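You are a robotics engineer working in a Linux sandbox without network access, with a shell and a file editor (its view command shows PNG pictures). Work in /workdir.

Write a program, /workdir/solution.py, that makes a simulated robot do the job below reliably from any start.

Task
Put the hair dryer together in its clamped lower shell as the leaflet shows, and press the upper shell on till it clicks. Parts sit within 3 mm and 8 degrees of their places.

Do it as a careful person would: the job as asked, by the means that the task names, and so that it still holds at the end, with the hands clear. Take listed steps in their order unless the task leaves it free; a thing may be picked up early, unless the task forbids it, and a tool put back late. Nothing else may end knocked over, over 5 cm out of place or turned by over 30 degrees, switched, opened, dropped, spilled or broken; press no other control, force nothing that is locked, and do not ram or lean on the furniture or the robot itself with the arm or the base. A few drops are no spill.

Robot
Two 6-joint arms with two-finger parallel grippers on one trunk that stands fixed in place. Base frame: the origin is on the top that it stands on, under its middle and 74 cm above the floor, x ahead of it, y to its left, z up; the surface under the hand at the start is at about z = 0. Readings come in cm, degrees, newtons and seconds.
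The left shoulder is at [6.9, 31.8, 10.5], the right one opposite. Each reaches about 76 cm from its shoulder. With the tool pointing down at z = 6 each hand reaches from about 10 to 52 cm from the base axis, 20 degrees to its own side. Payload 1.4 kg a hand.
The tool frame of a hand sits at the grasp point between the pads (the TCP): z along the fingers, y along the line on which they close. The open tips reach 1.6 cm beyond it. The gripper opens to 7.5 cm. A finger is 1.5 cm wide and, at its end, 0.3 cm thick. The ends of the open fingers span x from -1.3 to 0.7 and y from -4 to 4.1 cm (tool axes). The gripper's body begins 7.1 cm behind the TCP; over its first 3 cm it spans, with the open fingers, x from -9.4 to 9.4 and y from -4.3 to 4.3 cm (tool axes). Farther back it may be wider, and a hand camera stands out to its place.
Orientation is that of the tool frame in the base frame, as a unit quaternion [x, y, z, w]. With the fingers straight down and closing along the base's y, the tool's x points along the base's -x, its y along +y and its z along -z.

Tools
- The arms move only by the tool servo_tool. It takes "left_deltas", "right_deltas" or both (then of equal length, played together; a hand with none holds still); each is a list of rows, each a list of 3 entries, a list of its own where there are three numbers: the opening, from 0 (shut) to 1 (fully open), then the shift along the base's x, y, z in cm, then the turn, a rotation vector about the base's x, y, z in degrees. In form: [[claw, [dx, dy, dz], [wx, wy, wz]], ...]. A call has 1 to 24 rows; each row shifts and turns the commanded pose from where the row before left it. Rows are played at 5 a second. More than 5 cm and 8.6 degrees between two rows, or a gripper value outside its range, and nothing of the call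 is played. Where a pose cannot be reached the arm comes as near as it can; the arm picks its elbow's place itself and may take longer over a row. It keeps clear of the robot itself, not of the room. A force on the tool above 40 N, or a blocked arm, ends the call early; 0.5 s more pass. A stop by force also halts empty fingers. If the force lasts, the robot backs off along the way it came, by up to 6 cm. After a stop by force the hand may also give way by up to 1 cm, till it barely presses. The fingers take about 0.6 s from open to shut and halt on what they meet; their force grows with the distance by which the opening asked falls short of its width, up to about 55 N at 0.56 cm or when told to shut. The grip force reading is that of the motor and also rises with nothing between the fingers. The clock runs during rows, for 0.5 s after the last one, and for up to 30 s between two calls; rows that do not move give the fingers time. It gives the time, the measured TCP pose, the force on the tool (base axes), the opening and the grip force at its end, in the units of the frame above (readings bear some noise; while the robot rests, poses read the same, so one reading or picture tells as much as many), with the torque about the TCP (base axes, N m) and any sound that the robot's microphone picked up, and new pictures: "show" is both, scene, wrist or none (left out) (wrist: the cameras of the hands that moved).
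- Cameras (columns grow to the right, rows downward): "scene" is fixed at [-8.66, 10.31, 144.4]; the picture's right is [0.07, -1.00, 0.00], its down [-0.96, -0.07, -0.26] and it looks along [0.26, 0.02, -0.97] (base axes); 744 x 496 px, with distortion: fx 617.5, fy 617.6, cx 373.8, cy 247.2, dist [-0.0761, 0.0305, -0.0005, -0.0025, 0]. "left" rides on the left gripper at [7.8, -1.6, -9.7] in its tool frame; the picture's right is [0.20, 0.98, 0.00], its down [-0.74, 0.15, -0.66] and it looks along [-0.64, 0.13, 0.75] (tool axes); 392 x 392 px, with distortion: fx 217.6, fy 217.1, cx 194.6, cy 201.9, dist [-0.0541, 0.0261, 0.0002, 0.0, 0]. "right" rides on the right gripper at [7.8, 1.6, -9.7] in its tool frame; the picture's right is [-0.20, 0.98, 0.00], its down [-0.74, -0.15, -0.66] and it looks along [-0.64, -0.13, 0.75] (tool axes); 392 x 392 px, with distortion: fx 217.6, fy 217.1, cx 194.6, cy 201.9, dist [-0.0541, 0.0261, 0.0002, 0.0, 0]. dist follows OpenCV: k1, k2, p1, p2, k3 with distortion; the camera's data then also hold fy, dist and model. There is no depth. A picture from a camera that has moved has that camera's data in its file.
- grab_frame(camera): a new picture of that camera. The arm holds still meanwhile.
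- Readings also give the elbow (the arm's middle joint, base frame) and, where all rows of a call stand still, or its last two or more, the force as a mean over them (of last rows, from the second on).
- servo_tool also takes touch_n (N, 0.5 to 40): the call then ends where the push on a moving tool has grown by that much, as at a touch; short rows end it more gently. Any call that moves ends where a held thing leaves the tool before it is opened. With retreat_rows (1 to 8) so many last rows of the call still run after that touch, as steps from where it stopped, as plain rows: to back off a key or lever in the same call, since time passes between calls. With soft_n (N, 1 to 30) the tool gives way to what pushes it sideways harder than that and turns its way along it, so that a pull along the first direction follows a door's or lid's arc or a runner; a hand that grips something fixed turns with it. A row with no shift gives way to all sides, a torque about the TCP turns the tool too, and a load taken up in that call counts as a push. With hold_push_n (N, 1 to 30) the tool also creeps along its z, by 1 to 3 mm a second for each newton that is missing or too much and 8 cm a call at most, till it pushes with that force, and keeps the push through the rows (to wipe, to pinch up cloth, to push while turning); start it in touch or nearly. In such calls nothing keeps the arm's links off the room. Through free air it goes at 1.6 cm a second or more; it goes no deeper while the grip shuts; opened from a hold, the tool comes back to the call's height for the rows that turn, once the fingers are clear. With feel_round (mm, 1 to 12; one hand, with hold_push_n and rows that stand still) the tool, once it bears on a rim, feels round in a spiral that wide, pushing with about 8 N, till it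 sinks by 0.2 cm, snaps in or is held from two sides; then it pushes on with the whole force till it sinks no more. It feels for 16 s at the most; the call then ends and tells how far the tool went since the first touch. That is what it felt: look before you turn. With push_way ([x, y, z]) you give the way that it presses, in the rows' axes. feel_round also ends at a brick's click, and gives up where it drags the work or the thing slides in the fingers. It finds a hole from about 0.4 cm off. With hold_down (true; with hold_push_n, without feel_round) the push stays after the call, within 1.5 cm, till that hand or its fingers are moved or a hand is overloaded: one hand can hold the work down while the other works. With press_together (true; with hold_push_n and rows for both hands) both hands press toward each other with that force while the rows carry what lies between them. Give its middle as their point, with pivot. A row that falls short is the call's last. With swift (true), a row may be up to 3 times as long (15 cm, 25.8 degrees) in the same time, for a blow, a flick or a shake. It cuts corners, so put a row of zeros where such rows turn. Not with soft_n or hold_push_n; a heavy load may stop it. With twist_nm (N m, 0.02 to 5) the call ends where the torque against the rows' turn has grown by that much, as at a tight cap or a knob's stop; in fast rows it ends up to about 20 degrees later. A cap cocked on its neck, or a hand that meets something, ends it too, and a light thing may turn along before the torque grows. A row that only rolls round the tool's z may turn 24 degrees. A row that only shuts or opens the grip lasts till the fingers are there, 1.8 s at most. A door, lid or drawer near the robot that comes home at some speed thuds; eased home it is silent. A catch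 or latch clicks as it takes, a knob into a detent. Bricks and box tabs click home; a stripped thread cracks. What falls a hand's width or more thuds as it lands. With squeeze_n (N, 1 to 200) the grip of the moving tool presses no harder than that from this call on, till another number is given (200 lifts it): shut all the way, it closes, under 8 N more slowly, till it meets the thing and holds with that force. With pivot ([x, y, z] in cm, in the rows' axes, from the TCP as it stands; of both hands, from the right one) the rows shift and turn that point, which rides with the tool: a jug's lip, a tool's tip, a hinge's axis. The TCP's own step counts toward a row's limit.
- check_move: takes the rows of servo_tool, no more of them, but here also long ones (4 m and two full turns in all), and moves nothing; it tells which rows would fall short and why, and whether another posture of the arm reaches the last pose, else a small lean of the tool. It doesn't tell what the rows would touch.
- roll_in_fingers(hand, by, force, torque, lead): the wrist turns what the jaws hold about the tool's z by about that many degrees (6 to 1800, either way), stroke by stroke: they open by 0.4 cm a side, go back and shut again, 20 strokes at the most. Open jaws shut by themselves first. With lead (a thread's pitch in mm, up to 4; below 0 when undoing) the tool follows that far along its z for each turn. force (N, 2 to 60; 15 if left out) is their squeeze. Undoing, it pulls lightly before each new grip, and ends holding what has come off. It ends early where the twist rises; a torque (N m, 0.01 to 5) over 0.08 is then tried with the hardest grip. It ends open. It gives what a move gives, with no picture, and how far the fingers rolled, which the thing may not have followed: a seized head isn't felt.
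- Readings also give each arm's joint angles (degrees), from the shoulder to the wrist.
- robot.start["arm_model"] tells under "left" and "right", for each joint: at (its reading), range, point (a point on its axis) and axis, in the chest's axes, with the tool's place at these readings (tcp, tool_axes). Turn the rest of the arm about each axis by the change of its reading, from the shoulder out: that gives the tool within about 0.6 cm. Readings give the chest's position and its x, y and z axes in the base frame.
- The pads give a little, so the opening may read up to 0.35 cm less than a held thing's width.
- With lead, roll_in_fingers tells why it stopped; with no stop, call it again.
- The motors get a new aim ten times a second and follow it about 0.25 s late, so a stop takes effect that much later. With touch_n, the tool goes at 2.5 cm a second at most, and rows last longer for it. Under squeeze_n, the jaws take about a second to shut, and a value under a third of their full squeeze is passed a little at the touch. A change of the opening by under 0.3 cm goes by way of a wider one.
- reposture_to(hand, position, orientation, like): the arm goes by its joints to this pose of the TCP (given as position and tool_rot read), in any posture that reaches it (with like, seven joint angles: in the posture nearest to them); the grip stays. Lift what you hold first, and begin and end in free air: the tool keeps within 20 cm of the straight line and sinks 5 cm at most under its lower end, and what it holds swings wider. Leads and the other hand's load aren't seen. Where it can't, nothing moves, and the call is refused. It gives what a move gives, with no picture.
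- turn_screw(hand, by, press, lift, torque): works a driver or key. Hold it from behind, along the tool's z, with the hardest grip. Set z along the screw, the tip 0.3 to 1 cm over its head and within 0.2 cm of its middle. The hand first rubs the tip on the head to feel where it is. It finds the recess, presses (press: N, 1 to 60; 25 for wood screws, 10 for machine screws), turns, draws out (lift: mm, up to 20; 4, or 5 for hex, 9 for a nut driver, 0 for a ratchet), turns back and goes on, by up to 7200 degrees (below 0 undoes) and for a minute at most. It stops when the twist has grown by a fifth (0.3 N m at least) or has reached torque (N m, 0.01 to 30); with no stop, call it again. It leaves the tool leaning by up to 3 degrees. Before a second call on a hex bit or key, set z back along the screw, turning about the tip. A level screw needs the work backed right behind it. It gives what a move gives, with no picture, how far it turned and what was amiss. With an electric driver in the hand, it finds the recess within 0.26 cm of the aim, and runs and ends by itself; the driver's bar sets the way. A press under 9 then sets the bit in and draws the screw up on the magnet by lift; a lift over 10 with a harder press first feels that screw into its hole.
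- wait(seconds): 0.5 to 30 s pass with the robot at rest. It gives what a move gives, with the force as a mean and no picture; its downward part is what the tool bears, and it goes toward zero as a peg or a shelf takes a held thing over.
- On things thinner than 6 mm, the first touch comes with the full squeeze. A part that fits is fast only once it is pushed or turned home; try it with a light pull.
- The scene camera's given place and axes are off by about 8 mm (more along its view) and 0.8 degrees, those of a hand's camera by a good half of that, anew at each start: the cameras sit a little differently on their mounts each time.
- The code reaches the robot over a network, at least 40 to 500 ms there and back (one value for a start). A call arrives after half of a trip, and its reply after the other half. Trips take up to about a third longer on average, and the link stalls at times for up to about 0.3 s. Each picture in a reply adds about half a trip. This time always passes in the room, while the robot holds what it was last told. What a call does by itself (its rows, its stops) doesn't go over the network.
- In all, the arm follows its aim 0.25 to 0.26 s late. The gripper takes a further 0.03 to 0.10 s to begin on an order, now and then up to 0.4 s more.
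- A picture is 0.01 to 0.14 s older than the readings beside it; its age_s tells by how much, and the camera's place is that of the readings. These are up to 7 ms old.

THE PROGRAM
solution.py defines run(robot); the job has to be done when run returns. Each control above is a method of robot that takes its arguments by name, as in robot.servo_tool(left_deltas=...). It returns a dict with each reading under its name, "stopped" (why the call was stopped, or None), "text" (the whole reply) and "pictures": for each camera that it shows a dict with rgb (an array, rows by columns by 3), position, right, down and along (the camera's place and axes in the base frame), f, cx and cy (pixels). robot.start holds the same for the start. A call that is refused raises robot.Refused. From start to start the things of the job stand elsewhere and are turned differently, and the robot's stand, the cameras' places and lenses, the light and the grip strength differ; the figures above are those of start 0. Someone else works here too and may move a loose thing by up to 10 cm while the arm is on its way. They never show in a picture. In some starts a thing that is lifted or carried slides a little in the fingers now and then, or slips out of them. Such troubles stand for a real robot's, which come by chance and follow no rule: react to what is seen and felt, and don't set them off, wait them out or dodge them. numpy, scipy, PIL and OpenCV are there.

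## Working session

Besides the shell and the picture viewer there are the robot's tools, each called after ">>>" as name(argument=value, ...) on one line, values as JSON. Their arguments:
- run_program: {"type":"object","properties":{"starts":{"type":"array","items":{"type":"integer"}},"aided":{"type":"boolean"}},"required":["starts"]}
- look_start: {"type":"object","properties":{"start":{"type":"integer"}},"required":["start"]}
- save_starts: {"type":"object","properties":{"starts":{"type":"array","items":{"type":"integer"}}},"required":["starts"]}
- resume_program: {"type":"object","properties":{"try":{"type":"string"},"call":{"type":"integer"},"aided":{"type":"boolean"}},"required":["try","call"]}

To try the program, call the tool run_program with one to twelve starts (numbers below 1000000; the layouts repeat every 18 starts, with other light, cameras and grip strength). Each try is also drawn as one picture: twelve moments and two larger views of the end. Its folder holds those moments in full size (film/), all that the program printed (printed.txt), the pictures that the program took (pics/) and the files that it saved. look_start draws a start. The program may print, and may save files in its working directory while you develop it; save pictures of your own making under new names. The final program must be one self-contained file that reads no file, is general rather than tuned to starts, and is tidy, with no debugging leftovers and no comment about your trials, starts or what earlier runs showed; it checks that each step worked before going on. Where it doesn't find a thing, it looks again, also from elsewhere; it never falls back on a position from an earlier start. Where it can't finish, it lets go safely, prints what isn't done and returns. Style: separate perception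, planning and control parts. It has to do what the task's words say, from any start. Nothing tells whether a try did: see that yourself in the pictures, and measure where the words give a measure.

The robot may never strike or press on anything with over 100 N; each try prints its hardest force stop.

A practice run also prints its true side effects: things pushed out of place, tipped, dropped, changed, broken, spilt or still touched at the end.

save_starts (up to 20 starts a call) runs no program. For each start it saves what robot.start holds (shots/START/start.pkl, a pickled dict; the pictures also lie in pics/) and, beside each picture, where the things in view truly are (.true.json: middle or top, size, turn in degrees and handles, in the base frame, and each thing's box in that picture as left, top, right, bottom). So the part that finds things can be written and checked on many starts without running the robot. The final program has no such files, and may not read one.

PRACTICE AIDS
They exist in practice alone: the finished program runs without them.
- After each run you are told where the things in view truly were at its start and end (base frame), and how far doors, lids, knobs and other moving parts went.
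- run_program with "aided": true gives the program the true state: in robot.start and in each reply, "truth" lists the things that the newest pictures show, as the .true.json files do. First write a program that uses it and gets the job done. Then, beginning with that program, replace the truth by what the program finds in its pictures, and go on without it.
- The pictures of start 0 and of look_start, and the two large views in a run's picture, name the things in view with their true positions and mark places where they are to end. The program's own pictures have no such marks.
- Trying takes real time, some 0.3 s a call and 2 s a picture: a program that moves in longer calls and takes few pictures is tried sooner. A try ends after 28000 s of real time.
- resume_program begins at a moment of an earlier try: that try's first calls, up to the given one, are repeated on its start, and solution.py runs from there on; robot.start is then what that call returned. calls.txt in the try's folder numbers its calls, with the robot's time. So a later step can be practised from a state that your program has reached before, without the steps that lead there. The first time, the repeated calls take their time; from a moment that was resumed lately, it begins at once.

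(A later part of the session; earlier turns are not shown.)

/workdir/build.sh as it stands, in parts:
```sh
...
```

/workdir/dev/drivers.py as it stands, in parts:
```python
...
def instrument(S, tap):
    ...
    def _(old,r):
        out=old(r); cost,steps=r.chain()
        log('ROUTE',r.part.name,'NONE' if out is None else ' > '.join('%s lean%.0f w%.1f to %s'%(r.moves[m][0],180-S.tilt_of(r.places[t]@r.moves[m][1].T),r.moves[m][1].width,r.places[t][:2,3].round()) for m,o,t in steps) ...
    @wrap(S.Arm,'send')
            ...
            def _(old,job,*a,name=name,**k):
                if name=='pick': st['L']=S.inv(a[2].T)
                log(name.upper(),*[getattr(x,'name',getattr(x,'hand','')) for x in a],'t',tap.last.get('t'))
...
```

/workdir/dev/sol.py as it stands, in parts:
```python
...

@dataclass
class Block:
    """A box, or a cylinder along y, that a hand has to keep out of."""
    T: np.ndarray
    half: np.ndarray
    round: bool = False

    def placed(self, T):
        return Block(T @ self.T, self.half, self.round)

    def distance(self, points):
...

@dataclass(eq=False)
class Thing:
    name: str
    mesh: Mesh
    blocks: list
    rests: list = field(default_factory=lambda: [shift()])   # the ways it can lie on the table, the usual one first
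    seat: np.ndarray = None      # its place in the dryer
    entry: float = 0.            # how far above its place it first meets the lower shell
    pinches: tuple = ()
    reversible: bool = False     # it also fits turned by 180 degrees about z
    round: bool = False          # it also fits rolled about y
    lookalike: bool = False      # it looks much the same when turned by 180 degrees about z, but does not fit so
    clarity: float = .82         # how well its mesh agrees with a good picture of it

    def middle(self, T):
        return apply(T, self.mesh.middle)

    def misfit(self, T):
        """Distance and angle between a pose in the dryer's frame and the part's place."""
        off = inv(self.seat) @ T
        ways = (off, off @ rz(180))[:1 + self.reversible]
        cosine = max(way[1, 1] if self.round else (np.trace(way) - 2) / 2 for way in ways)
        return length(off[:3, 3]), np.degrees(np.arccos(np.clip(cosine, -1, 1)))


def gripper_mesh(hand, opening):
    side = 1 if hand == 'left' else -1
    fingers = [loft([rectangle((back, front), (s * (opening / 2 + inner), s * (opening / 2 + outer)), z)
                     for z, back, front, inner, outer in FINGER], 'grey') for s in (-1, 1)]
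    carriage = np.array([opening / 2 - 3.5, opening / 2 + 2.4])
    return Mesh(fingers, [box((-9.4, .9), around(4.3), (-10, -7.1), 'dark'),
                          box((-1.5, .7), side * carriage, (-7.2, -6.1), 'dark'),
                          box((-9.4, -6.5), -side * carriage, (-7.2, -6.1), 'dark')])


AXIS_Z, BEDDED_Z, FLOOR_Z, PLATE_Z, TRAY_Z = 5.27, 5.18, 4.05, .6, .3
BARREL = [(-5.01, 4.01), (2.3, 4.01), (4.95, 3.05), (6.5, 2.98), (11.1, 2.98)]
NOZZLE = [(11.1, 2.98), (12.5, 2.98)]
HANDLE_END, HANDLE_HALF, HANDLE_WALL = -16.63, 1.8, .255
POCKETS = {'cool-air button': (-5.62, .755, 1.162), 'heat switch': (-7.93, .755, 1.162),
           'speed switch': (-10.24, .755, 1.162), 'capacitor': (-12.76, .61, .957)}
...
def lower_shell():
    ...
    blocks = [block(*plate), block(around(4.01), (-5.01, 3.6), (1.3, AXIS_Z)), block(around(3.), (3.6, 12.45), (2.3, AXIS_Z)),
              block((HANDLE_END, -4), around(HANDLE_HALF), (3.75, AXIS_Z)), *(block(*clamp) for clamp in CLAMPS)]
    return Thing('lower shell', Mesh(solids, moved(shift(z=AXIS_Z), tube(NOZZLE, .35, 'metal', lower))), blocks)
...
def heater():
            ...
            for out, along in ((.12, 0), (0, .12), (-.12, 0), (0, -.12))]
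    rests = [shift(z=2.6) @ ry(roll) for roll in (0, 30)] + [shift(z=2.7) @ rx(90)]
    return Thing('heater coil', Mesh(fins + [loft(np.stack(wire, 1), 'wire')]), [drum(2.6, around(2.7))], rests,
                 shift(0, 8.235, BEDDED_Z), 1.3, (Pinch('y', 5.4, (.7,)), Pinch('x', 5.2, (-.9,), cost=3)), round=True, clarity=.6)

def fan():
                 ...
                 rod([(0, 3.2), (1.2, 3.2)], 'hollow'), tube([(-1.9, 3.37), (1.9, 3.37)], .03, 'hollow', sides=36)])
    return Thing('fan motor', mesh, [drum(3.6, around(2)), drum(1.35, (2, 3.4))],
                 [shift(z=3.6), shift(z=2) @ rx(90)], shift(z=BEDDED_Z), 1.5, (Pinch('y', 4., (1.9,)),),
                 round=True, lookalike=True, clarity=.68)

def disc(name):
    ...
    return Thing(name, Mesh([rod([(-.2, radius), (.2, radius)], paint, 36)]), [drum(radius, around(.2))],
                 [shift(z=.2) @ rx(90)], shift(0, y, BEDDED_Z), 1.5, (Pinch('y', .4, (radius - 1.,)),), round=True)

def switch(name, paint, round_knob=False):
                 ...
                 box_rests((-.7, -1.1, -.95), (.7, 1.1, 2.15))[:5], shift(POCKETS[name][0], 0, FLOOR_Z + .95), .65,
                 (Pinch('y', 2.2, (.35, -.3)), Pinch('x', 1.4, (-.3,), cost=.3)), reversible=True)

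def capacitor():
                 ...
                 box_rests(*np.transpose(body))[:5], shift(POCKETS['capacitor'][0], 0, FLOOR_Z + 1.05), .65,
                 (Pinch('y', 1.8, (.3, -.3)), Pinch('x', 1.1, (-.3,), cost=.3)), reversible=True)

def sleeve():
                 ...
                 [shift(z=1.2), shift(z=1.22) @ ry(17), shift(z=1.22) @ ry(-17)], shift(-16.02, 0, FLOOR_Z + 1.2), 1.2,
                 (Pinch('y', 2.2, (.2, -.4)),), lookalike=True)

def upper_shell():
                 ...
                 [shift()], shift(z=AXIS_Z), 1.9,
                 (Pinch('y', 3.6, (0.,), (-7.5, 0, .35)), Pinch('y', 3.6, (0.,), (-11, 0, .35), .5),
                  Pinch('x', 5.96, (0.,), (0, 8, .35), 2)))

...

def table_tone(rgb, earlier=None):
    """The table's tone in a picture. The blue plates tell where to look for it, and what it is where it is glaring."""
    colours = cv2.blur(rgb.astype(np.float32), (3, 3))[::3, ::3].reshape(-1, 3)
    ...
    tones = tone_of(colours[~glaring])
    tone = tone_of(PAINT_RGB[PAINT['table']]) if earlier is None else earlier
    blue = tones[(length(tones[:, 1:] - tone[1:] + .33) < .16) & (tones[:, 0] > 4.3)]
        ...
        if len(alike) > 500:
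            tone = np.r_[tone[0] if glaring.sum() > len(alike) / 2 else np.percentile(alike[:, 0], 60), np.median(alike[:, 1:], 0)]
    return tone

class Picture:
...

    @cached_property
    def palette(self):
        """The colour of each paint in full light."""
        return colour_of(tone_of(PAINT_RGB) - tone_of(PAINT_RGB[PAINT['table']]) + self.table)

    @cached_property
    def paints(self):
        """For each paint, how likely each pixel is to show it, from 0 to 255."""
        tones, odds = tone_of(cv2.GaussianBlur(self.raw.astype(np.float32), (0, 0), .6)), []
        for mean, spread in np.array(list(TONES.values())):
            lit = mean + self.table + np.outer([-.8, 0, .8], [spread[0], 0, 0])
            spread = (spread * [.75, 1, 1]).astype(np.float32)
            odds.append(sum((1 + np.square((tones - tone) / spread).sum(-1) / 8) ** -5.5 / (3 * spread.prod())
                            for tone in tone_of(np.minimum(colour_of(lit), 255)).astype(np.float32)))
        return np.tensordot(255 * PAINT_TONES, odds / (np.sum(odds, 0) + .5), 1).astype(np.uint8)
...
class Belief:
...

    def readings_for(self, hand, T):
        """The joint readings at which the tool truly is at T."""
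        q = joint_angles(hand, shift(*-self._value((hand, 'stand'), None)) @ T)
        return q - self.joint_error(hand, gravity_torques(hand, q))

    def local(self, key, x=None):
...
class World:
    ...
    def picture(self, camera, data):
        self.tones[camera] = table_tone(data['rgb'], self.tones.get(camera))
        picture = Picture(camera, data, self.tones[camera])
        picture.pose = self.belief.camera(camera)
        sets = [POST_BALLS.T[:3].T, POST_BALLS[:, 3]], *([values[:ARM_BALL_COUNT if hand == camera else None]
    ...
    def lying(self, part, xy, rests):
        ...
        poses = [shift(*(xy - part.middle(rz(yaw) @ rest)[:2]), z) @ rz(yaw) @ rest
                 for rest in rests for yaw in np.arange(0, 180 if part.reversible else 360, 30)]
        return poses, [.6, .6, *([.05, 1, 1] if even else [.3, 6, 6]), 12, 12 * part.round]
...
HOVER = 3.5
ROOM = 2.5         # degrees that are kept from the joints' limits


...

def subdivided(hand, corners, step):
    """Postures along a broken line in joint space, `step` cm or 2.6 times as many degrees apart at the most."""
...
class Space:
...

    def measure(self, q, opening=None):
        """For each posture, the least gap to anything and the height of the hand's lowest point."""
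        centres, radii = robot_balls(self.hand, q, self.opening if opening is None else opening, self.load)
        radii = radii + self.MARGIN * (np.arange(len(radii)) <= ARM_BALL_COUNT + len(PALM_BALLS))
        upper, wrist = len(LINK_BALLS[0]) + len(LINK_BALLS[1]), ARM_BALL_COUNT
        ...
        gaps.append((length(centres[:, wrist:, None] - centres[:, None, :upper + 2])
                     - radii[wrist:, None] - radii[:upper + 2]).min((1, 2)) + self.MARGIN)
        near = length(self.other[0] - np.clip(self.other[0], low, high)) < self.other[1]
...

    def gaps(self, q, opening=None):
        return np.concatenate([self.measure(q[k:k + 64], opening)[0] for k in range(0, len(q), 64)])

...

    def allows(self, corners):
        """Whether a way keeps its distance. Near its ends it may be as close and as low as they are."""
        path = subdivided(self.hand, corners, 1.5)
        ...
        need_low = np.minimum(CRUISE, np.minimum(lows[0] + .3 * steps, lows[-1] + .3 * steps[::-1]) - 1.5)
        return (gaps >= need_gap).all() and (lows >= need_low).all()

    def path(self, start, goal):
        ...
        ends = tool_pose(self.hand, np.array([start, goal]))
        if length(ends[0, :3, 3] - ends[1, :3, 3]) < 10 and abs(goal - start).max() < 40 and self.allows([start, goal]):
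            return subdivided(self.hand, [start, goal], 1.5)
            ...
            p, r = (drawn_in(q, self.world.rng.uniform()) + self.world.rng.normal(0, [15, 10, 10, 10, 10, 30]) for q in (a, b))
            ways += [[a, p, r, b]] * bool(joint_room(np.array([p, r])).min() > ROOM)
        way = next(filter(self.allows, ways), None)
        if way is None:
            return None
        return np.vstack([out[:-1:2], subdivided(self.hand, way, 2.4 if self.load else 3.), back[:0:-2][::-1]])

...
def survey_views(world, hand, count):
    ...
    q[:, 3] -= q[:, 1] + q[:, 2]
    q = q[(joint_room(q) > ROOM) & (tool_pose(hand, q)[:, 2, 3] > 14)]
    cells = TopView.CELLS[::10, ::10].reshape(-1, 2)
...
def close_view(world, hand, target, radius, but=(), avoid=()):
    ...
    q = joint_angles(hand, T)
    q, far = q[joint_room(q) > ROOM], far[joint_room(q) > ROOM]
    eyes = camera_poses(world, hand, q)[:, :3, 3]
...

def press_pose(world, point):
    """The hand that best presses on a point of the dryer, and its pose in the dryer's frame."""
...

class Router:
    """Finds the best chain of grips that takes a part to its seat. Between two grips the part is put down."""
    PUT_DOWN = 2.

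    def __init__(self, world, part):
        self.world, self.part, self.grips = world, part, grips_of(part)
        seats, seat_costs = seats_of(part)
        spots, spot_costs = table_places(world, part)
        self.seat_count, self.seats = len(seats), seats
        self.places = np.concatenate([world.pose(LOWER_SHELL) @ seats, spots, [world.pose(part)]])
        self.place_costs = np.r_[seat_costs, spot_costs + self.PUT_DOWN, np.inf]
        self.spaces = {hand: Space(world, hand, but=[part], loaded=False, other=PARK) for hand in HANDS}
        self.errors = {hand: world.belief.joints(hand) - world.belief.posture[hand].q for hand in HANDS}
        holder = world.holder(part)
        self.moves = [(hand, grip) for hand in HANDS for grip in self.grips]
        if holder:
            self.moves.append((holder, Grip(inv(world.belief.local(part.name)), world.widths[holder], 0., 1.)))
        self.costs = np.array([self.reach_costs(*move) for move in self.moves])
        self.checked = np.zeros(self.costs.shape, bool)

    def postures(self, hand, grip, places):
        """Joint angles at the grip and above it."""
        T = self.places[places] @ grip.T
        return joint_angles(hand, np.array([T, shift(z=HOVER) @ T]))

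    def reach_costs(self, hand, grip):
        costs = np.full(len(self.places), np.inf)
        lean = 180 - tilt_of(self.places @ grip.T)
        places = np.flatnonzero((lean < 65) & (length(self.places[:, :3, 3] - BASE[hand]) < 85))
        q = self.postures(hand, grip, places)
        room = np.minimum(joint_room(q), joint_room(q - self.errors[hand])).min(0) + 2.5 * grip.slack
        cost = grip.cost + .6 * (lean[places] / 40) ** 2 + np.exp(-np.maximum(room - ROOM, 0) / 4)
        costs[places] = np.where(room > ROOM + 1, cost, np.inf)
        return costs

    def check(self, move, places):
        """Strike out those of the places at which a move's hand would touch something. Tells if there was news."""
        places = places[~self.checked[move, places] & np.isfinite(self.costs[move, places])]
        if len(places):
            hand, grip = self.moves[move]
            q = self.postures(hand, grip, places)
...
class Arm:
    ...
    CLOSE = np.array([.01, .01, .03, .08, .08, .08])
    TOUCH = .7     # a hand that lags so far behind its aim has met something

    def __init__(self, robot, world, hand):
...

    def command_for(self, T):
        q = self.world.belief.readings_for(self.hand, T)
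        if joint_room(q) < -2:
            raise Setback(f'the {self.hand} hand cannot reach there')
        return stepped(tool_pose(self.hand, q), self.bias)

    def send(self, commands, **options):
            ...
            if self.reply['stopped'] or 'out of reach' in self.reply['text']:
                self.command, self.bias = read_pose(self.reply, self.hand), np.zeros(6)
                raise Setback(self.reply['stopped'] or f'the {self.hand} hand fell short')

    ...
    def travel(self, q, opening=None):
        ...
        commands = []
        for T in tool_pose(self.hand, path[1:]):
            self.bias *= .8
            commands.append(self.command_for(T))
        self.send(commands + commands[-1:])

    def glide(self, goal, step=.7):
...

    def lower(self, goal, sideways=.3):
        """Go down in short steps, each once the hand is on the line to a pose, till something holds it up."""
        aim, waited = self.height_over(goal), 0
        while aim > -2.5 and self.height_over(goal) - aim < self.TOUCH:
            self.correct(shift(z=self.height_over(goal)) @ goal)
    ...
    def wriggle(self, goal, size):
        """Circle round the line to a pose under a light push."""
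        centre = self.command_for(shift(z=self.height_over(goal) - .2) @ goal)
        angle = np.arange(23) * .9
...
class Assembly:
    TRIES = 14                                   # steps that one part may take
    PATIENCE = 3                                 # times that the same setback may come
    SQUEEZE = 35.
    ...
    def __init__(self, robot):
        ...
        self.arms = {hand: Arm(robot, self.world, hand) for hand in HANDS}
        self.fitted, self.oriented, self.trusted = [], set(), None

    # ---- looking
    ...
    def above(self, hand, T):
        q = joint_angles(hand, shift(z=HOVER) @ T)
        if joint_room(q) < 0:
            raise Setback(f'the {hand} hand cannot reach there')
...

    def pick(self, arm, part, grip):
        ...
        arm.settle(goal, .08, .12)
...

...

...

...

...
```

View /workdir/tmp/a.png

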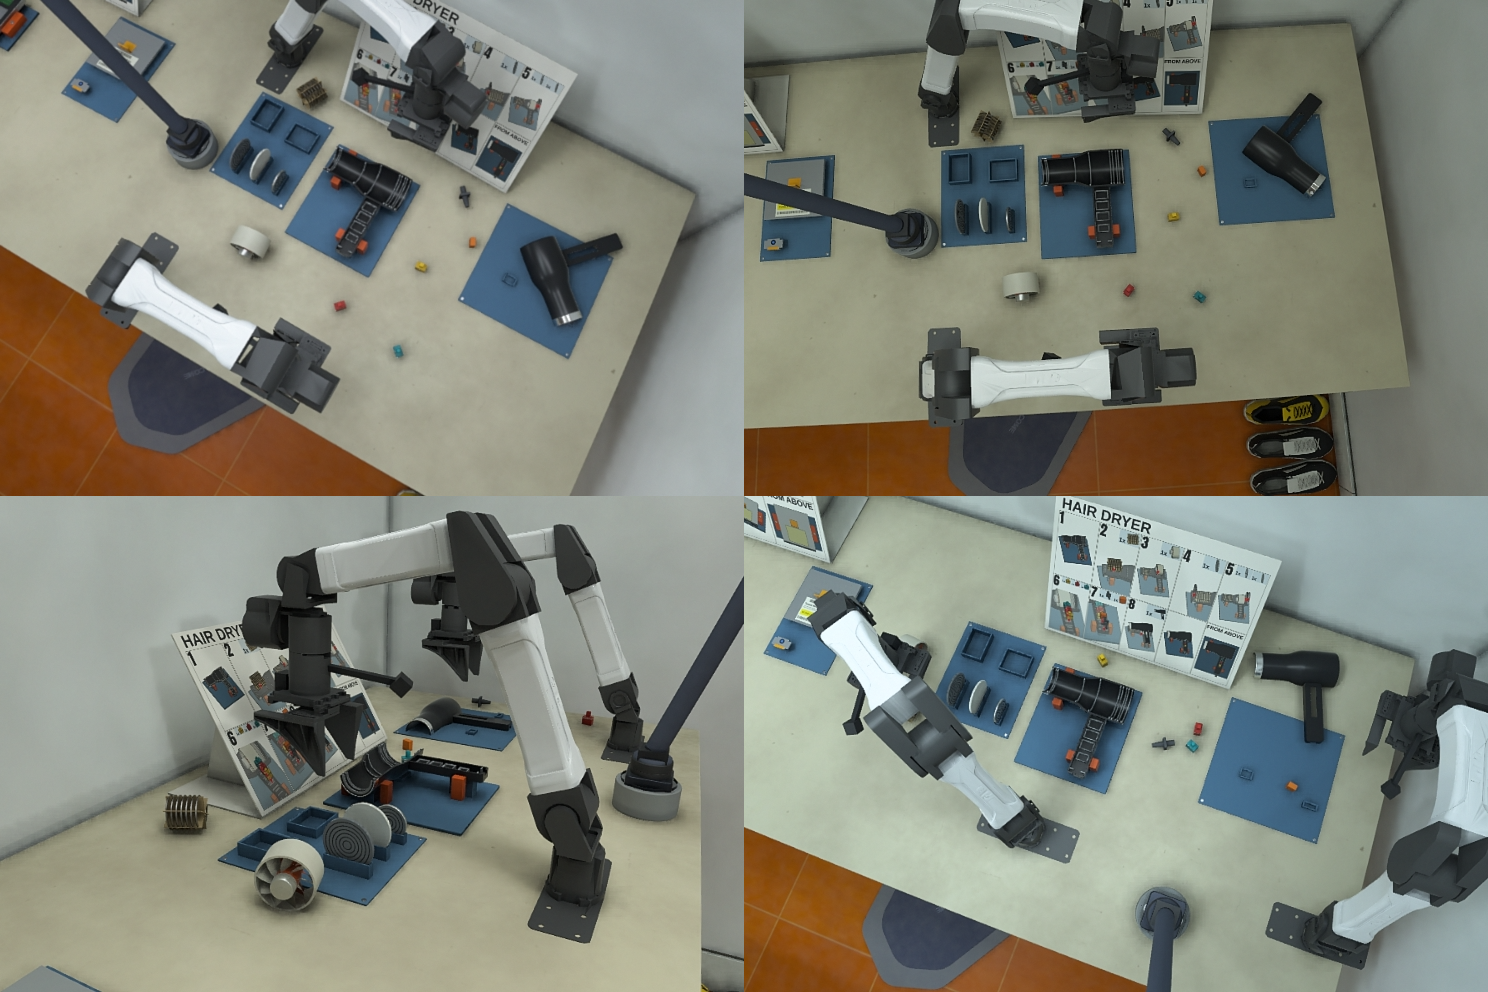

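```bash
cd /workdir && cp -r src tmp/src_before_stage1 && cat > tmp/e5.py <<'E'
import sys; sys.path.insert(0,'dev')
from ed import sub, between
G,SH,V,W,P,A,J=['src/%s.py'%n for n in '10_geometry 20_shapes 30_vision 40_world 50_planning 60_arm 70_job'.split()]
# ---- shapes
between(SH,'@dataclass\nclass Pinch','@dataclass(eq=False)\nclass Thing','''@dataclass
class Pinch:
    """A way to hold a part: the fingers close along the y of T, and their tips stop one of `standoffs` short of it."""
    T: np.ndarray
    width: float
    standoffs: tuple
    cost: float = 0.


''')
sub(SH,('''    def misfit(self, T):
        """Distance and angle between a pose in the dryer's frame and the part's place."""
''','''    @cached_property
    def twins(self):
        """The turns that make no difference to the part, and what each costs."""
        yaw, roll = grid((0, 180)[:1 + self.reversible], np.arange(-180, 180, 10) if self.round else (0,)).T
        return rz(yaw) @ ry(roll), abs(roll) / 100 + self.round * yaw / 60

    def rest_near(self, T):
        """The way of lying on the table that is most like a pose."""
        axes = [1] if self.round else [0, 1, 2]
        return min(self.rests, key=lambda rest: round(length((rest - T)[2, axes]), 3))

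    def misfit(self, T):
        """Distance and angle between a pose in the dryer's frame and the part's place."""
'''),
('''        return length(off[:3, 3]), np.degrees''','''        return length((T - self.seat)[:3, 3] * [1, 1, .75]), np.degrees'''),
('''              block((HANDLE_END, -4), around(HANDLE_HALF), (3.75, AXIS_Z)), *(block(*clamp) for clamp in CLAMPS)]''',
'''              block((HANDLE_END, -4), around(HANDLE_HALF), (3.75, 4.7)), *(block(*clamp) for clamp in CLAMPS),
              block((HANDLE_END, -15.5), around(HANDLE_HALF), (3.75, AXIS_Z)),
              *(block((HANDLE_END, -4), (s * inner, s * HANDLE_HALF), (3.75, AXIS_Z)) for s in (-1, 1))]'''),
('''    rests = [shift(z=2.6) @ ry(roll) for roll in (0, 30)] + [shift(z=2.7) @ rx(90)]
''','''    rests = [shift(z=2.6) @ ry(roll) for roll in range(0, 180, 30)] + [shift(z=2.7) @ rx(90)]
    pinches = Pinch(shift(), 5.4, (.7,)), Pinch(rz(90), 5.2, (-.9,), 3)
'''),
("1.3, (Pinch('y', 5.4, (.7,)), Pinch('x', 5.2, (-.9,), cost=3)), round=True, clarity=.6)","1.3, pinches, reversible=True, round=True, clarity=.6)"),
('''    return Thing('fan motor', mesh, [drum(3.6, around(2)), drum(1.35, (2, 3.4))],
                 [shift(z=3.6), shift(z=2) @ rx(90)], shift(z=BEDDED_Z), 1.5, (Pinch('y', 4., (1.9,)),),
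                 round=True, lookalike=True, clarity=.68)''',
'''    rests = [shift(z=3.6), shift(z=2) @ rx(90), shift(z=3.3) @ rx(-90)]
    pinches = (Pinch(shift(), 4., (1.9,)), Pinch(shift(y=2.8) @ rz(90), 2.7, (-.35, -.7), 2),
               Pinch(shift(y=-1.3) @ rz(90), 7.2, (-.4,), 6))
    return Thing('fan motor', mesh, [drum(3.6, around(2)), drum(1.35, (2, 3.4))], rests, shift(z=BEDDED_Z), 1.5, pinches,
                 round=True, lookalike=True, clarity=.68)'''),
("1.5, (Pinch('y', .4, (radius - 1.,)),), round=True)","1.5, (Pinch(shift(), .4, (radius - 1.,)),),\n                 reversible=True, round=True)"),
("(Pinch('y', 2.2, (.35, -.3)), Pinch('x', 1.4, (-.3,), cost=.3))","(Pinch(shift(), 2.2, (.4, -.3)), Pinch(rz(90), 1.4, (.1, -.4), .3))"),
("(Pinch('y', 1.8, (.3, -.3)), Pinch('x', 1.1, (-.3,), cost=.3))","(Pinch(shift(), 1.8, (.3, -.3)), Pinch(rz(90), 1.1, (.1, -.4), .3))"),
("(Pinch('y', 2.2, (.2, -.4)),), lookalike=True)","(Pinch(shift(), 2.2, (.2, -.4)), Pinch(shift(-.3) @ rz(90), 4.7, (-.45,), 1.5)), lookalike=True)"),
('''(Pinch('y', 3.6, (0.,), (-7.5, 0, .35)), Pinch('y', 3.6, (0.,), (-11, 0, .35), .5),
                  Pinch('x', 5.96, (0.,), (0, 8, .35), 2)))''','''(Pinch(shift(-7.5, 0, .35), 3.6, (0.,)), Pinch(shift(-11, 0, .35), 3.6, (0.,), .5),
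                  Pinch(shift(0, 8, .35) @ rz(90), 5.96, (0.,), 4)))'''))
# ---- vision
sub(V,('def table_tone(rgb, earlier=None):','def table_tone(rgb, earlier):'),
('''    """The table's tone in a picture. The blue plates tell where to look for it, and what it is where it is glaring."""''',
'''    """The table's tone in a picture, given those in the camera's earlier ones. The blue plates tell where to look for
    it, and what it is where it is glaring."""'''),
("tone = tone_of(PAINT_RGB[PAINT['table']]) if earlier is None else earlier","tone = usual = np.median(earlier, 0) if earlier else tone_of(PAINT_RGB[PAINT['table']])"),
('''np.median(alike[:, 1:], 0)]
    return tone''','''np.median(alike[:, 1:], 0)]
    return usual if len(earlier) > 3 and length((tone - usual)[1:]) > .03 else tone'''),
('''    def readings_for(self, hand, T):
        """The joint readings at which the tool truly is at T."""
        q = joint_angles(hand, shift(*-self._value((hand, 'stand'), None)) @ T)
        return q - self.joint_error(hand, gravity_torques(hand, q))
''','''    def joints_for(self, hand, T):
        return joint_angles(hand, shift(*-self._value((hand, 'stand'), None)) @ T)

    def readings_at(self, hand, q):
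        """What the joints read when they truly are at q."""
        return q - self.joint_error(hand, gravity_torques(hand, q))
'''))
sub(W,('''        self.tones[camera] = table_tone(data['rgb'], self.tones.get(camera))
        picture = Picture(camera, data, self.tones[camera])
''','''        tones = self.tones.setdefault(camera, [])
        tones.append(table_tone(data['rgb'], tones))
        picture = Picture(camera, data, tones[-1])
'''),
("np.arange(0, 180 if part.reversible else 360, 30)]","np.arange(0, 180 if part.reversible and not part.round else 360, 30)]"))
# ---- planning
sub(P,('''ROOM = 2.5         # degrees that are kept from the joints' limits
''','''ROOM = 2.5         # degrees that are kept from the joints' limits ...
EASE = 6.          # ... and where there is a free choice
'''),
('''def subdivided(''','''def raised(T, height):
    """A tool pose drawn back by that much, as nearly upward as open fingers can leave a part."""
    closing = T[..., :3, 1]
    return shift(*np.moveaxis(height * unit([0, 0, 1] - closing * closing[..., 2:]), -1, 0)) @ T


def subdivided('''),
('''    def measure(self, q, opening=None):
        """For each posture''','''    def measure(self, q, opening=None, margin=MARGIN):
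        """For each posture'''),
('radii = radii + self.MARGIN * (','radii = radii + margin * ('),
('.min((1, 2)) + self.MARGIN)','.min((1, 2)) + margin)'),
('''    def gaps(self, q, opening=None):
        return np.concatenate([self.measure(q[k:k + 64], opening)[0] for''','''    def gaps(self, q, *options):
        return np.concatenate([self.measure(q[k:k + 64], *options)[0] for'''),
('''    def allows(self, corners):
        """Whether a way keeps its distance. Near''','''    def shortfall(self, corners):
        """By how much a way fails to keep its distance. Near'''),
('return (gaps >= need_gap).all() and (lows >= need_low).all()','return max((need_gap - gaps).max(), (need_low - lows).max() / 3)'),
('and self.allows([start, goal]):','and self.shortfall([start, goal]) <= 0:'),
('''.min() > ROOM)
        way = next(filter(self.allows, ways), None)
        if way is None:
            return None
''','''.min() > EASE)
        way, least = None, 1.4
        for other in ways:
            if least > 0 and (shortfall := self.shortfall(other)) < least:
                way, least = other, shortfall
        if way is None:
            return None
'''),
('q = q[(joint_room(q) > ROOM) & (tool','q = q[(joint_room(q) > EASE) & (tool'),
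('q, far = q[joint_room(q) > ROOM], far[joint_room(q) > ROOM]','q, far = q[joint_room(q) > EASE], far[joint_room(q) > EASE]'))
between(P,'@dataclass(eq=False)\nclass Grip','def press_pose','''@dataclass(eq=False)
class Grip:
    T: np.ndarray        # the tool's pose in the part's frame
    width: float
    cost: float
    taken: bool = False  # a grip that is already taken may come nearer to the limits


@dataclass(eq=False)
class Step:
    """Where a hand is to take hold of a part, or to let go of the one that it holds."""
    hand: str
    tool: np.ndarray
    width: float
    seated: bool


def hand_balls(hand, opening):
    return np.vstack([PALM_BALLS, CAMERA_BALL[hand], finger_balls(opening)])


def grips_of(hand, part):
    """All grips that touch a part with the pads alone."""
    grips = []
    for pinch in part.pinches:
        balls = hand_balls(hand, pinch.width + .3)
        for (rank, standoff), side, tilt in product(enumerate(pinch.standoffs), (0, 180), range(-180, 180, 10)):
            T = pinch.T @ rz(side) @ ry(tilt) @ shift(z=standoff + TIP) @ DOWN
            if min((block.distance(apply(T, balls[:, :3])) - balls[:, 3]).min() for block in part.blocks) > 0:
                grips.append(Grip(T, pinch.width, pinch.cost + .1 * rank))
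    return grips


def table_places(world, part):
    """Poses in which a part can be put down clear of everything, and what each costs."""
    taken = world.wall_distance(TopView.CELLS) < 4
    for block in world.blocks(but=[part]):
        taken |= block.distance(np.insert(TopView.CELLS, 2, min(block.T[2, 3], 5), -1)) < .3
    clear, bare = distance_transform_edt(~taken, TopView.CELL), world.overview.share('table')
    x, y, yaw = grid(np.arange(10, 68, 5), np.arange(-55, 66, 5), np.arange(0, 180 if part.reversible and not part.round else 360, 30)).T
    usual, present = part.rests[0], part.rest_near(world.pose(part))
    places = np.concatenate([shift(x, y) @ rz(yaw) @ shift(*-part.middle(rest)[:2]) @ rest
                             for rest in [usual, present][:1 + (abs(present - usual).max() > .5)]])
    outline = apply(places, thinned(part.mesh.points, 40))[..., :2]
    at = tuple(np.moveaxis(np.clip((outline - TopView.CELLS[0, 0]) / TopView.CELL, 0, np.subtract(taken.shape, 1)), -1, 0).astype(int))
    free = clear[at].min(1)
    cost = np.exp(-free / 3) + 1.5 * (1 - bare[at].mean(1))
    return places[free > 1.5], cost[free > 1.5]


''')
between(P,'class Router:',None,'''class Router:
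    """Finds the best chain of grips that takes a part to its seat. Between two grips the part is put down.
    A move is a hand with a grip; each has a cost at each place. Steps that have failed before are shunned."""
    PUT_DOWN, SHUNNED = 2., 1.5

    def __init__(self, world, part, failed=()):
        self.world, self.part, self.failed = world, part, failed
        twins, self.twin_costs = part.twins
        spots, spot_costs = table_places(world, part)
        self.places = np.concatenate([world.pose(LOWER_SHELL) @ part.seat @ twins, spots, world.pose(part) @ twins])
        self.place_costs = np.r_[self.twin_costs, spot_costs + self.PUT_DOWN, np.full(len(twins), np.inf)]
        self.seats, self.spots, self.origins = np.split(np.arange(len(self.places)), [len(twins), -len(twins)])
        self.spaces = {hand: Space(world, hand, but=[part], loaded=False, other=PARK) for hand in HANDS}
        self.moves = [(hand, grip) for hand in HANDS for grip in grips_of(hand, part)]
        self.fresh = len(self.moves)
        if holder := world.holder(part):
            self.moves += [(holder, Grip(twin @ inv(world.belief.local(part.name)), world.widths[holder], cost, True))
                           for twin, cost in zip(*part.twins)]
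        self.costs = np.array([self.reach_costs(*move) for move in self.moves], np.float32)
        self.checked = np.zeros(self.costs.shape, bool)

    def postures(self, hand, grip, places):
        """Joint angles at the grip and above it."""
        T = self.places[places] @ grip.T
        return joint_angles(hand, np.array([T, raised(T, HOVER)]))

    def reach_costs(self, hand, grip):
        belief, balls, T = self.world.belief, hand_balls(hand, grip.width), self.places @ grip.T
        lean, lowest = 180 - tilt_of(T), (T[:, 2, :3] @ balls[:, :3].T - balls[:, 3]).min(1) + T[:, 2, 3]
        places = np.flatnonzero((lean < 85) & (lowest > -.3) & (length(T[:, :3, 3] - BASE[hand]) < 78))
        q = self.postures(hand, grip, places)
        room = np.minimum(joint_room(q), joint_room(q - belief.joints(hand) + belief.posture[hand].q)).min(0) + 2.5 * grip.taken
        cost = grip.cost + .6 * (lean[places] / 40) ** 2 + np.exp(-np.maximum(room - ROOM, 0) / 4)
        for step in self.failed:
            if step.hand == hand and len(places):
                change = difference(step.tool, T[places])
                cost += self.SHUNNED * np.exp(-np.square(change / [3, 3, 3, 25, 25, 25]).sum(1))
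        costs = np.full(len(T), np.inf)
        costs[places] = np.where(room > ROOM + 1, cost, np.inf)
        return costs

    def check(self, move, places):
        """Add the cost of tight room to a move at those places. Tells if there was news."""
        places = places[~self.checked[move, places] & np.isfinite(self.costs[move, places])]
        if len(places):
            hand, grip = self.moves[move]
            q = self.postures(hand, grip, places).reshape(-1, 6)
            wide, narrow = (self.spaces[hand].gaps(q, *options).reshape(2, -1).min(0) + .2 * grip.taken
                            for options in ((min(grip.width + .5, FULL_OPENING),), (grip.width, .15)))
            wide = np.minimum(wide, narrow)
            cost = .5 * np.exp(-np.maximum(wide, 0) / .15) + 12 * np.maximum(-wide, 0)
            self.costs[move, places] += np.where(narrow > -.1, cost, np.inf)
            self.checked[move, places] = True
        return len(places) > 0

    def chain(self):
        """Total cost, and the (move, from, to) of each step of the cheapest chain as far as it has been checked."""
        onward, stages = np.full(len(self.places), np.inf), []
        for _ in range(4):
            onward[self.seats] = 0
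            totals = self.costs + (self.place_costs + onward).astype(np.float32)
            targets, carried = totals.argmin(1), totals.min(1)
            picks = (self.costs + carried[:, None])[:self.fresh]
            stages.append((targets, picks.argmin(0)))
            onward = picks.min(0)
        held = len(self.moves) > self.fresh
        starts = carried[self.fresh:] if held else onward[self.origins] + self.twin_costs
        steps, place = [], None if held else self.origins[starts.argmin()]
        for targets, picks in stages[::-1]:
            move = self.fresh + starts.argmin() if place is None else picks[place]
            steps.append((move, place, targets[move]))
            place = targets[move]
            if place in self.seats:
                break
        return starts.min(), steps

    def step(self, move, place):
        hand, grip = self.moves[move]
        return Step(hand, self.places[place] @ grip.T, grip.width, place in self.seats)

    def next_step(self):
        """The first step of the best chain, or None."""
        for _ in range(1500):
            cost, steps = self.chain()
            if not np.isfinite(cost):
                return None
            news = False
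            for move, origin, target in steps:
                news |= self.check(move, np.unique([target, *([] if origin is None else [origin])]))
                if news:
                    self.check(move, np.argsort(self.costs[move] + self.place_costs)[:12])
            if not news:
                move, origin, target = steps[0]
                return self.step(move, target if origin is None else origin)
        return None

    def way_to_table(self):
        """A step that puts the part that is held down anywhere, or None."""
        move = self.fresh + self.twin_costs.argmin()
        self.check(move, self.spots[np.argsort((self.costs[move] + self.place_costs)[self.spots])[:100]])
        costs = np.where(self.checked[move], self.costs[move] + self.place_costs, np.inf)[self.spots]
        return self.step(move, self.spots[costs.argmin()]) if np.isfinite(costs.min()) else None
''')
# ---- arm
sub(A,('''    TOUCH = .7     # a hand that lags so far behind its aim has met something
''','''    USUAL_LAG = np.array([.9, .9, 1.6, 2.6, 2.6, 2.6])
    TOUCH, FIRM = .7, 1.1    # a hand that lags so far behind its aim has met something, or pushes on it
'''),
('''    def command_for(self, T):
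        q = self.world.belief.readings_for(self.hand, T)
        if joint_room(q) < -2:
            raise Setback(f'the {self.hand} hand cannot reach there')
        return stepped(tool_pose(self.hand, q), self.bias)
''','''    def command_at(self, q):
        """The command that takes the joints to q."""
        plain = tool_pose(self.hand, np.clip(self.world.belief.readings_at(self.hand, q), JOINT_LOW - 1, JOINT_HIGH + 1))
        biased = stepped(plain, self.bias)
        return biased if joint_room(joint_angles(self.hand, biased)) > -3 else plain

    def command_for(self, T):
        q = self.world.belief.joints_for(self.hand, T)
        if joint_room(q) < -4:
            raise Setback(f'the {self.hand} hand cannot reach there')
        return self.command_at(q)

    def resync(self):
        """Take the measured pose for the commanded one, which is not known after a stop."""
        self.command, self.bias = read_pose(self.reply, self.hand), np.zeros(6)
'''),
('''                self.command, self.bias = read_pose(self.reply, self.hand), np.zeros(6)
                raise''','''                self.resync()
                raise'''),
('''        for T in tool_pose(self.hand, path[1:]):
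            self.bias *= .8
            commands.append(self.command_for(T))
        self.send(commands + commands[-1:])
''','''        for posture in path[1:]:
            self.bias *= .8
            commands.append(self.command_at(posture))
        self.send(commands + commands[-1:])
        if (abs(difference(self.command, read_pose(self.reply, self.hand))) > self.USUAL_LAG).any():
            self.send([self.command] * 3)
            if (abs(difference(self.command, read_pose(self.reply, self.hand))) > self.USUAL_LAG).any():
                self.resync()
                self.send([self.command_at(q)] * 2)
'''),
('def lower(self, goal, sideways=.3):','def lower(self, goal, sideways=.3, lag=TOUCH):'),
('- aim < self.TOUCH:','- aim < lag:'),
('self.height_over(goal) - .2) @ goal)','self.height_over(goal) - .4) @ goal)'))
# ---- job
sub(J,('TRIES = 14 ','TRIES = 24 '),('PATIENCE = 3 ','PATIENCE = 4 '),
('''        self.fitted, self.oriented, self.trusted = [], set(), None
''','''        self.fitted, self.oriented, self.trusted, self.failed = [], set(), None, []
'''),
('q = joint_angles(hand, shift(z=HOVER) @ T)','q = self.world.belief.joints_for(hand, raised(T, HOVER))'),
('if joint_room(q) < 0:','if joint_room(q) < -1:'),
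('''    def pick(self, arm, part, grip):
        world, hand = self.world, arm.hand
        planned = world.pose(part) @ grip.T
        way = joint_angles(hand, shift(z=np.array([0, 1, 2, HOVER])) @ planned)
        openings = np.minimum(grip.width + np.array([2.2, 1.5, 1., .7]), FULL_OPENING)
''','''    def pick(self, arm, part, planned, width):
        world, hand = self.world, arm.hand
        grip = inv(world.pose(part)) @ planned
        way = joint_angles(hand, raised(planned, np.c_[[0, 1, 2, HOVER]]))
        openings = np.minimum(width + np.array([2.2, 1.5, 1., .7, .5]), FULL_OPENING)
'''),
('if space.gaps(way, opening).min() > .15), openings[-1])','if space.gaps(way, opening, 0).min() > .1), openings[-1])'),
('arm.settle(shift(z=height) @ world.pose(part) @ grip.T, .05','arm.settle(raised(world.pose(part) @ grip, height), .05'),
('change = difference(planned, world.pose(part) @ grip.T)','change = difference(planned, world.pose(part) @ grip)'),
('''        goal = world.pose(part) @ grip.T
        arm.settle(goal, .08, .12)
''','''        goal = world.pose(part) @ grip
        if opening < width + 1.2 and abs(goal[2, 1]) < .1:
            arm.line_up(goal, .3, .06)
        arm.settle(goal, .08, .12)
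'''),
('world.widths[hand] = grip.width','world.widths[hand] = width'),
('''            self.let_go(arm, opening)
            raise Setback(f'the fingers closed to {world.opening[hand]:.1f} cm on the {part.name}')
        off = untwist(inv(arm.tool) @ world.pose(part) @ grip.T) * [1, 0, 1, 0, 1, 0]
        world.put(part, twist(off) @ inv(grip.T),''','''            self.let_go(arm, opening)
            raise Setback(f'the fingers did not close on the {part.name}')
        off = untwist(inv(arm.tool) @ world.pose(part) @ grip) * [1, 0, 1, 0, 1, 0]
        world.put(part, twist(off) @ inv(grip),'''),
('''        """Stop pressing, open the fingers and draw them straight up."""''','''        """Stop pressing, open the fingers as far as there is room, and draw them up."""'''),
('''        arm.set_opening(opening)
        arm.glide(shift(z=HOVER) @ arm.tool, .5)
''','''        arm.set_opening(opening)
        reached = self.world.opening[arm.hand]
        if reached < min(opening, FULL_OPENING) - .12:
            arm.set_opening(reached - .05)
        arm.glide(raised(arm.tool, HOVER), .5)
'''),
('arm.lower(goal, .07)','arm.lower(goal, .07, arm.FIRM if size else arm.TOUCH)'),
('''        plan = Router(world, part).next_step()
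        if plan is None:
            raise Setback(f'no grip takes the {part.name} to its place')
        hand, grip, target, seated = plan
        if not world.holder(part):
            self.pick(self.arm(hand), part, grip)
        elif seated:
            self.insert(self.arm(hand), part, target)
            return True
        else:
            self.put_down(self.arm(hand), part, target)
        return False
''','''        step = Router(world, part, self.failed).next_step()
        if step is None:
            raise Setback(f'no grip takes the {part.name} to its place')
        self.failed.append(step)
        self.carry_out(step, part)
        self.failed = self.failed[:-1] if world.holder(part) else []
        return step.seated

    def carry_out(self, step, part):
        world, arm = self.world, self.arm(step.hand)
        if not world.holder(part):
            self.pick(arm, part, step.tool, step.width)
        elif step.seated:
            self.insert(arm, part, inv(world.pose(LOWER_SHELL)) @ step.tool @ world.belief.local(part.name))
        else:
            self.put_down(arm, part, step.tool @ world.belief.local(part.name))
'''),
('''    def step(self, part):''','''    def advance(self, part):'''),('if self.step(part):','if self.advance(part):'),
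('''                arm.send([arm.command] * 3)
''','''                stopped = arm.reply.get('stopped')
                arm.send([arm.command] * 4)
                if stopped:
                    arm.resync()
'''),
('''        setbacks = []
''','''        self.failed, setbacks = [], []
'''),
('''                    place = Router(self.world, part).free_place()
                    if place is not None:
                        self.put_down(self.arm(arm.hand), part, place)
''','''                    if step := Router(self.world, part).way_to_table():
                        self.carry_out(step, part)
'''))
sub('dev/drivers.py',("if name=='pick': st['L']=S.inv(a[2].T)","if name=='pick': st['L']=S.inv(a[2])@job.world.pose(a[1])"),
("out=old(r); cost,steps=r.chain()","t0=time.process_time(); out=old(r); cost,steps=r.chain()"),("+' %.1f'%cost); return out","+' %.1f (%.0fs)'%(cost,time.process_time()-t0)); return out"))
sub('tmp/r1.py',("r.moves[m][0][0].upper()+'%.0f'%(180-S.tilt_of(r.places[t]@r.moves[m][1].T))","r.moves[m][0][0].upper()+'%.0f'%(180-S.tilt_of(r.places[t]@r.moves[m][1].T))+('' if r.moves[m][1].width==p.pinches[0].width else 'w%.1f'%r.moves[m][1].width)"),
("    w.map_room(); c=","    if s%18==16: w.put(S.PARTS[9],S.shift(15.1,-34.3,1.2)@S.rz(174),[.1]*6)\n    w.map_room(); c="))
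E
python tmp/e5.py && ./build.sh job && (OMP_NUM_THREADS=1 python tmp/r1.py 0 1 2 3 4 5 6 7 8 > tmp/o1 2>&1 & OMP_NUM_THREADS=1 python tmp/r1.py 9 10 11 12 13 14 15 16 17 > tmp/o2 2>&1; wait; cat tmp/o1 tmp/o2)
```

```text
0 heat:L0>L10(2.2) fan :L10(1.8) nozz:L10(0.4) lint:L10(0.2) inta:L10(0.3) cool:L30w1.4(1.5) heat:L0(0.2) spee:L0(0.2) capa:L10(0.4) cord:R0>L0(2.3) uppe:R30>L0(3.3) 13s
1 heat:L20>L10(2.7) fan :L10(0.1) nozz:L10(0.4) lint:L10(0.2) inta:L10(0.3) cool:L10(0.4) heat:L0(0.2) spee:L0(0.3) capa:L0(0.2) cord:R0>L0(2.3) uppe:R20>L0(2.8) 13s
2 heat:L0>L0(2.2) fan :L10(0.2) nozz:L10(0.4) lint:L10(0.2) inta:L10(0.3) cool:L0(0.2) heat:L10(0.4) spee:R30(2.2) capa:R20(0.7) cord:L10(0.4) uppe:R0>L0(3.4) 14s
3 heat:L10>L10(3.7) fan :L10(0.1) nozz:L10(0.4) lint:L10(0.4) inta:L20(0.5) cool:L10(0.5) heat:R20(1.4) spee:R30w1.4(3.5) capa:R20(0.6) cord:R30w4.7>R10(6.5) uppe:R20(0.6) 12s
4 heat:L10(1.5) fan :L0>L10(2.3) nozz:L10(0.4) lint:L10(0.2) inta:L10(0.3) cool:L0w1.4(1.7) heat:L0(0.2) spee:R30w1.4(1.5) capa:L0(0.2) cord:R0>L0(2.3) uppe:R0>L0(2.5) 12s
5 heat:L10(0.1) fan :L10>L10(3.2) nozz:L10(0.4) lint:L10(0.2) inta:L10(0.3) cool:L0(0.2) heat:R40w1.4(2.2) spee:L0(0.4) capa:L0(0.1) cord:R10>L0(2.4) uppe:R0>L0(2.4) 11s
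6 heat:L10(0.1) fan :L20w7.2>L10(14.5) nozz:L10(0.4) lint:L10(0.2) inta:L10(0.3) cool:R40w1.4(2.2) heat:L0w1.4(0.7) spee:R30w1.4(1.5) capa:L0(0.2) cord:R20w4.7>L0(5.7) uppe:R40(2.2) 12s
7 heat:L0(0.1) fan :L10(0.1) nozz:L10(0.4) lint:L10(0.2) ? cool:L0(0.2) heat:R20w1.4(1.0) spee:L10(0.4) capa:R20w1.1(1.0) cord:L0(0.2) uppe:R30(1.1) 9s
8 heat:L30w5.2>L10(8.9) fan :L10(0.5) nozz:L10(0.4) lint:L10(0.2) inta:L10(0.3) cool:L0(0.2) heat:L10w1.4(1.0) ? capa:R30w1.1(1.4) cord:L10(0.8) uppe:R0>L0(3.2) 10s
9 heat:L0(0.6) fan :L20(0.5) nozz:L10(0.4) lint:L20(0.5) inta:L20(0.6) cool:R40w1.4(2.2) heat:R20w1.4(1.0) spee:R40>R20w1.4(4.5) capa:L50>R20(20.0) cord:L20w4.7(5.3) uppe:NONE 14s
10 heat:L0>L0(2.2) fan :L10(0.3) nozz:L10(0.4) lint:L10(0.2) inta:L10(0.3) cool:L0(0.2) heat:L0(0.2) spee:L0(0.4) capa:R40w1.1(2.0) cord:L20(0.8) uppe:R20>L0(3.7) 10s
11 heat:L10(0.1) fan :L10(0.4) nozz:L10(0.4) lint:L10(0.2) inta:L10(0.3) cool:L0(0.2) heat:L0(0.3) spee:L20w1.4(4.8) capa:L30w1.1(1.4) cord:L0(0.2) uppe:R10>L0(2.8) 13s
12 heat:L10(0.6) fan :L10(0.2) nozz:L10(0.4) lint:L10(0.2) inta:L10(0.3) cool:L0(0.3) heat:L0(0.3) spee:L10(0.4) capa:L0(0.1) cord:L10(0.4) uppe:R40(2.0) 11s
13 heat:L0(0.2) fan :L10(0.1) nozz:L10(0.4) lint:L10(0.2) inta:L10(0.3) cool:R10(1.1) heat:L0(0.2) spee:R10w1.4>L0(3.0) capa:R0(0.4) cord:R10>L0(2.8) uppe:R20(0.5) 12s
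14 heat:L10(0.1) fan :L20(0.8) nozz:L10(0.4) lint:L10(0.2) inta:L10(0.3) cool:L0(0.3) heat:L40w1.4(2.2) spee:L20w1.4(1.0) capa:L0(0.1) cord:R0>L0(2.3) uppe:R20>L0(2.7) 13s
15 heat:L10>L10(2.5) fan :L10(0.8) nozz:L10(0.4) lint:L10(0.2) inta:L10(0.3) cool:L0(0.3) heat:R10>L0(2.5) ? capa:L20w1.1(1.0) cord:L0(0.2) uppe:R10>L0(2.7) 10s
16 heat:L0(0.1) fan :L10(0.1) nozz:L10(0.4) lint:L10(0.2) ? cool:R20w1.4(1.1) heat:L0(0.2) ? capa:L0(0.2) cord:R40>L0(9.3) uppe:R30(1.1) 10s
17 heat:L10(0.3) fan :L10(0.1) nozz:L10(0.4) lint:L10(0.2) inta:L10(0.3) ? heat:L0(0.3) spee:L0(0.2) ? cord:L30(2.3) uppe:R30>L0(4.0) 9s
```

```bash
cd /workdir && cat > tmp/r2.py <<'E'
import sys; sys.path.insert(0,'dev'); sys.path.insert(0,'tmp')
from r1 import *
for s,k in eval(sys.argv[1]):
    w=world(s)
    for p in S.PARTS[:k]: w.put(p,w.pose(S.LOWER_SHELL)@p.seat,[.1]*6)
    p=S.PARTS[k]; r=S.Router(w,p); T=w.pose(p)
    print(s,p.name,T[:3,3],'yaw %.0f'%yaw(T),'dist',[round(float(S.length((T[:3,3]-S.BASE[h])[:2])),1) for h in S.HANDS])
    rows=[]
    for m,o in zip(*np.nonzero(np.isfinite(r.costs[:,r.origins]))):
        o=r.origins[o]; h,g=r.moves[m]; q=r.postures(h,g,np.array([o])).reshape(-1,6); sp=r.spaces[h]; op=min(g.width+.5,7.5); gap=sp.gaps(q,op).min(); c0=r.costs[m,o]; r.check(m,np.array([o]))
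        c,rad=S.robot_balls(h,q,op); names={t.name:min((b.placed(w.pose(t)).distance(c[:,7:])-rad[7:]).min() for b in t.blocks) for t in w.known if t is not p}
        n=min(names,key=names.get); rows.append((g.width,float(r.costs[m,o]),-gap,'c0 %.1f'%c0,h,'lean%.0f'%(180-S.tilt_of(r.places[o]@g.T)),n,round(names[n],2),'low %.2f'%sp.measure(q,op)[1].min(),'wall %.1f'%(w.wall_distance(c[:,5:])-rad[5:]).min(),q[0].round()))
    for wd in sorted({p.width for p in p.pinches}):
        print('  width',wd,'grips',sum(g.width==wd for h,g in r.moves))
        for row in sorted([x for x in rows if x[0]==wd],key=lambda x:x[1:3])[:2]: print('     cost %.1f gap %.2f'%(row[1],-row[2]),*row[3:])
E
OMP_NUM_THREADS=1 python tmp/r2.py "[(6,1),(6,9),(16,9),(9,8),(8,0),(3,9)]"
```

```text
6 fan motor [45.18 57.2   3.6 ] yaw 130 dist [47.7, 95.6]
  width 2.7 grips 80
     cost inf gap -1.81 c0 3.6 left lean66 intake grille -1.11 low 1.82 wall 28.9 [  52.   20.   40. -118.  -40.   35.]
     cost inf gap -1.81 c0 3.6 left lean66 intake grille -1.11 low 1.82 wall 28.9 [  52.   20.   40. -118.  -40.   35.]
  width 4.0 grips 144
  width 7.2 grips 144
     cost 6.2 gap 2.73 c0 6.2 left lean20 rack 2.79 low 3.07 wall 18.3 [ 35.  41. -24. -37.   2.   5.]
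     cost 6.2 gap 2.73 c0 6.2 left lean20 rack 2.79 low 3.07 wall 18.3 [ 35.  41. -24. -37.   2.   5.]
6 cord sleeve [ 15.51 -29.09   1.2 ] yaw -163 dist [59.8, 9.6]
  width 2.2 grips 288
     cost 7.9 gap -0.53 c0 1.0 right lean40 upper shell 10.92 low 0.87 wall 15.1 [ 13.  20.  37. -17.  -3.   3.]
     cost inf gap -0.78 c0 1.0 right lean40 upper shell 11.01 low 0.41 wall 15.1 [ 12.  20.  38. -18.  -3.   3.]
  width 4.7 grips 144
     cost 1.8 gap 0.18 c0 1.7 right lean20 upper shell 27.19 low 0.55 wall 2.3 [-34. -14.  58. -28.  12. -37.]
     cost 1.9 gap 0.47 c0 1.9 right lean30 upper shell 27.37 low 0.47 wall -0.2 [-40.  -2.  55. -27.  16. -30.]
16 cord sleeve [ 15.1 -34.3   1.2] yaw 174 dist [64.9, 10.1]
  width 2.2 grips 288
     cost 6.4 gap -0.41 c0 1.0 right lean40 upper shell 5.08 low 0.87 wall 7.0 [-14.  20.  36. -17.  -5.   6.]
     cost inf gap -0.66 c0 1.0 right lean40 upper shell 4.95 low 0.41 wall 7.0 [-14.  20.  38. -18.  -5.   6.]
  width 4.7 grips 144
     cost 9.3 gap -0.60 c0 1.6 right lean10 upper shell 10.26 low 0.65 wall -1.9 [-54. -22.  58. -29.   7. -42.]
     cost 9.5 gap -0.62 c0 1.5 right lean0 upper shell 10.21 low 0.76 wall 1.6 [-44. -32.  61. -29.  -0. -52.]
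9 capacitor [62.3  9.7  1.1] yaw -155 dist [59.8, 68.9]
  width 1.1 grips 288
     cost inf gap -1.28 c0 1.2 left lean50 leaflet -0.58 low -0.71 wall 16.7 [-11.  54. -32. -57. -38. -41.]
     cost inf gap -1.28 c0 1.2 left lean50 leaflet -0.58 low -0.71 wall 16.7 [-11.  54. -32. -57. -38. -41.]
  width 1.8 grips 288
     cost 8.4 gap -0.58 c0 0.9 left lean50 lower shell 0.46 low -0.58 wall 22.1 [-29.  53. -31. -58.  38.  41.]
     cost 8.4 gap -0.58 c0 0.9 left lean50 lower shell 0.46 low -0.58 wall 22.1 [-29.  53. -31. -58.  38.  41.]
8 heater coil [57.9 52.5  2.6] yaw -54 dist [56.6, 97.5]
  width 5.2 grips 144
     cost 3.4 gap 1.58 c0 3.4 left lean30 rack 4.63 low 1.58 wall 8.4 [ 22.  53. -38. -44.   7.  12.]
     cost 3.4 gap 1.58 c0 3.4 left lean30 rack 4.63 low 1.58 wall 8.4 [ 22.  53. -38. -44.   7.  12.]
  width 5.4 grips 144
3 cord sleeve [ 41.7  -44.88   1.2 ] yaw 4 dist [83.0, 38.7]
  width 2.2 grips 288
     cost inf gap -1.18 c0 0.0 right lean0 upper shell 7.54 low 1.41 wall -2.5 [-20.  37. -13. -24.  -0.  24.]
     cost inf gap -1.18 c0 0.1 right lean0 upper shell 7.28 low 0.81 wall -2.5 [-20.  37. -12. -25.  -0.  24.]
  width 4.7 grips 144
     cost 2.1 gap 0.13 c0 1.8 right lean30 upper shell 1.72 low 0.57 wall -1.9 [-16.  21.  14. -46. -28. -68.]
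     cost inf gap -0.90 c0 2.1 right lean40 upper shell -0.2 low 0.53 wall 0.0 [-11.  20.  18. -51. -38. -71.]
```

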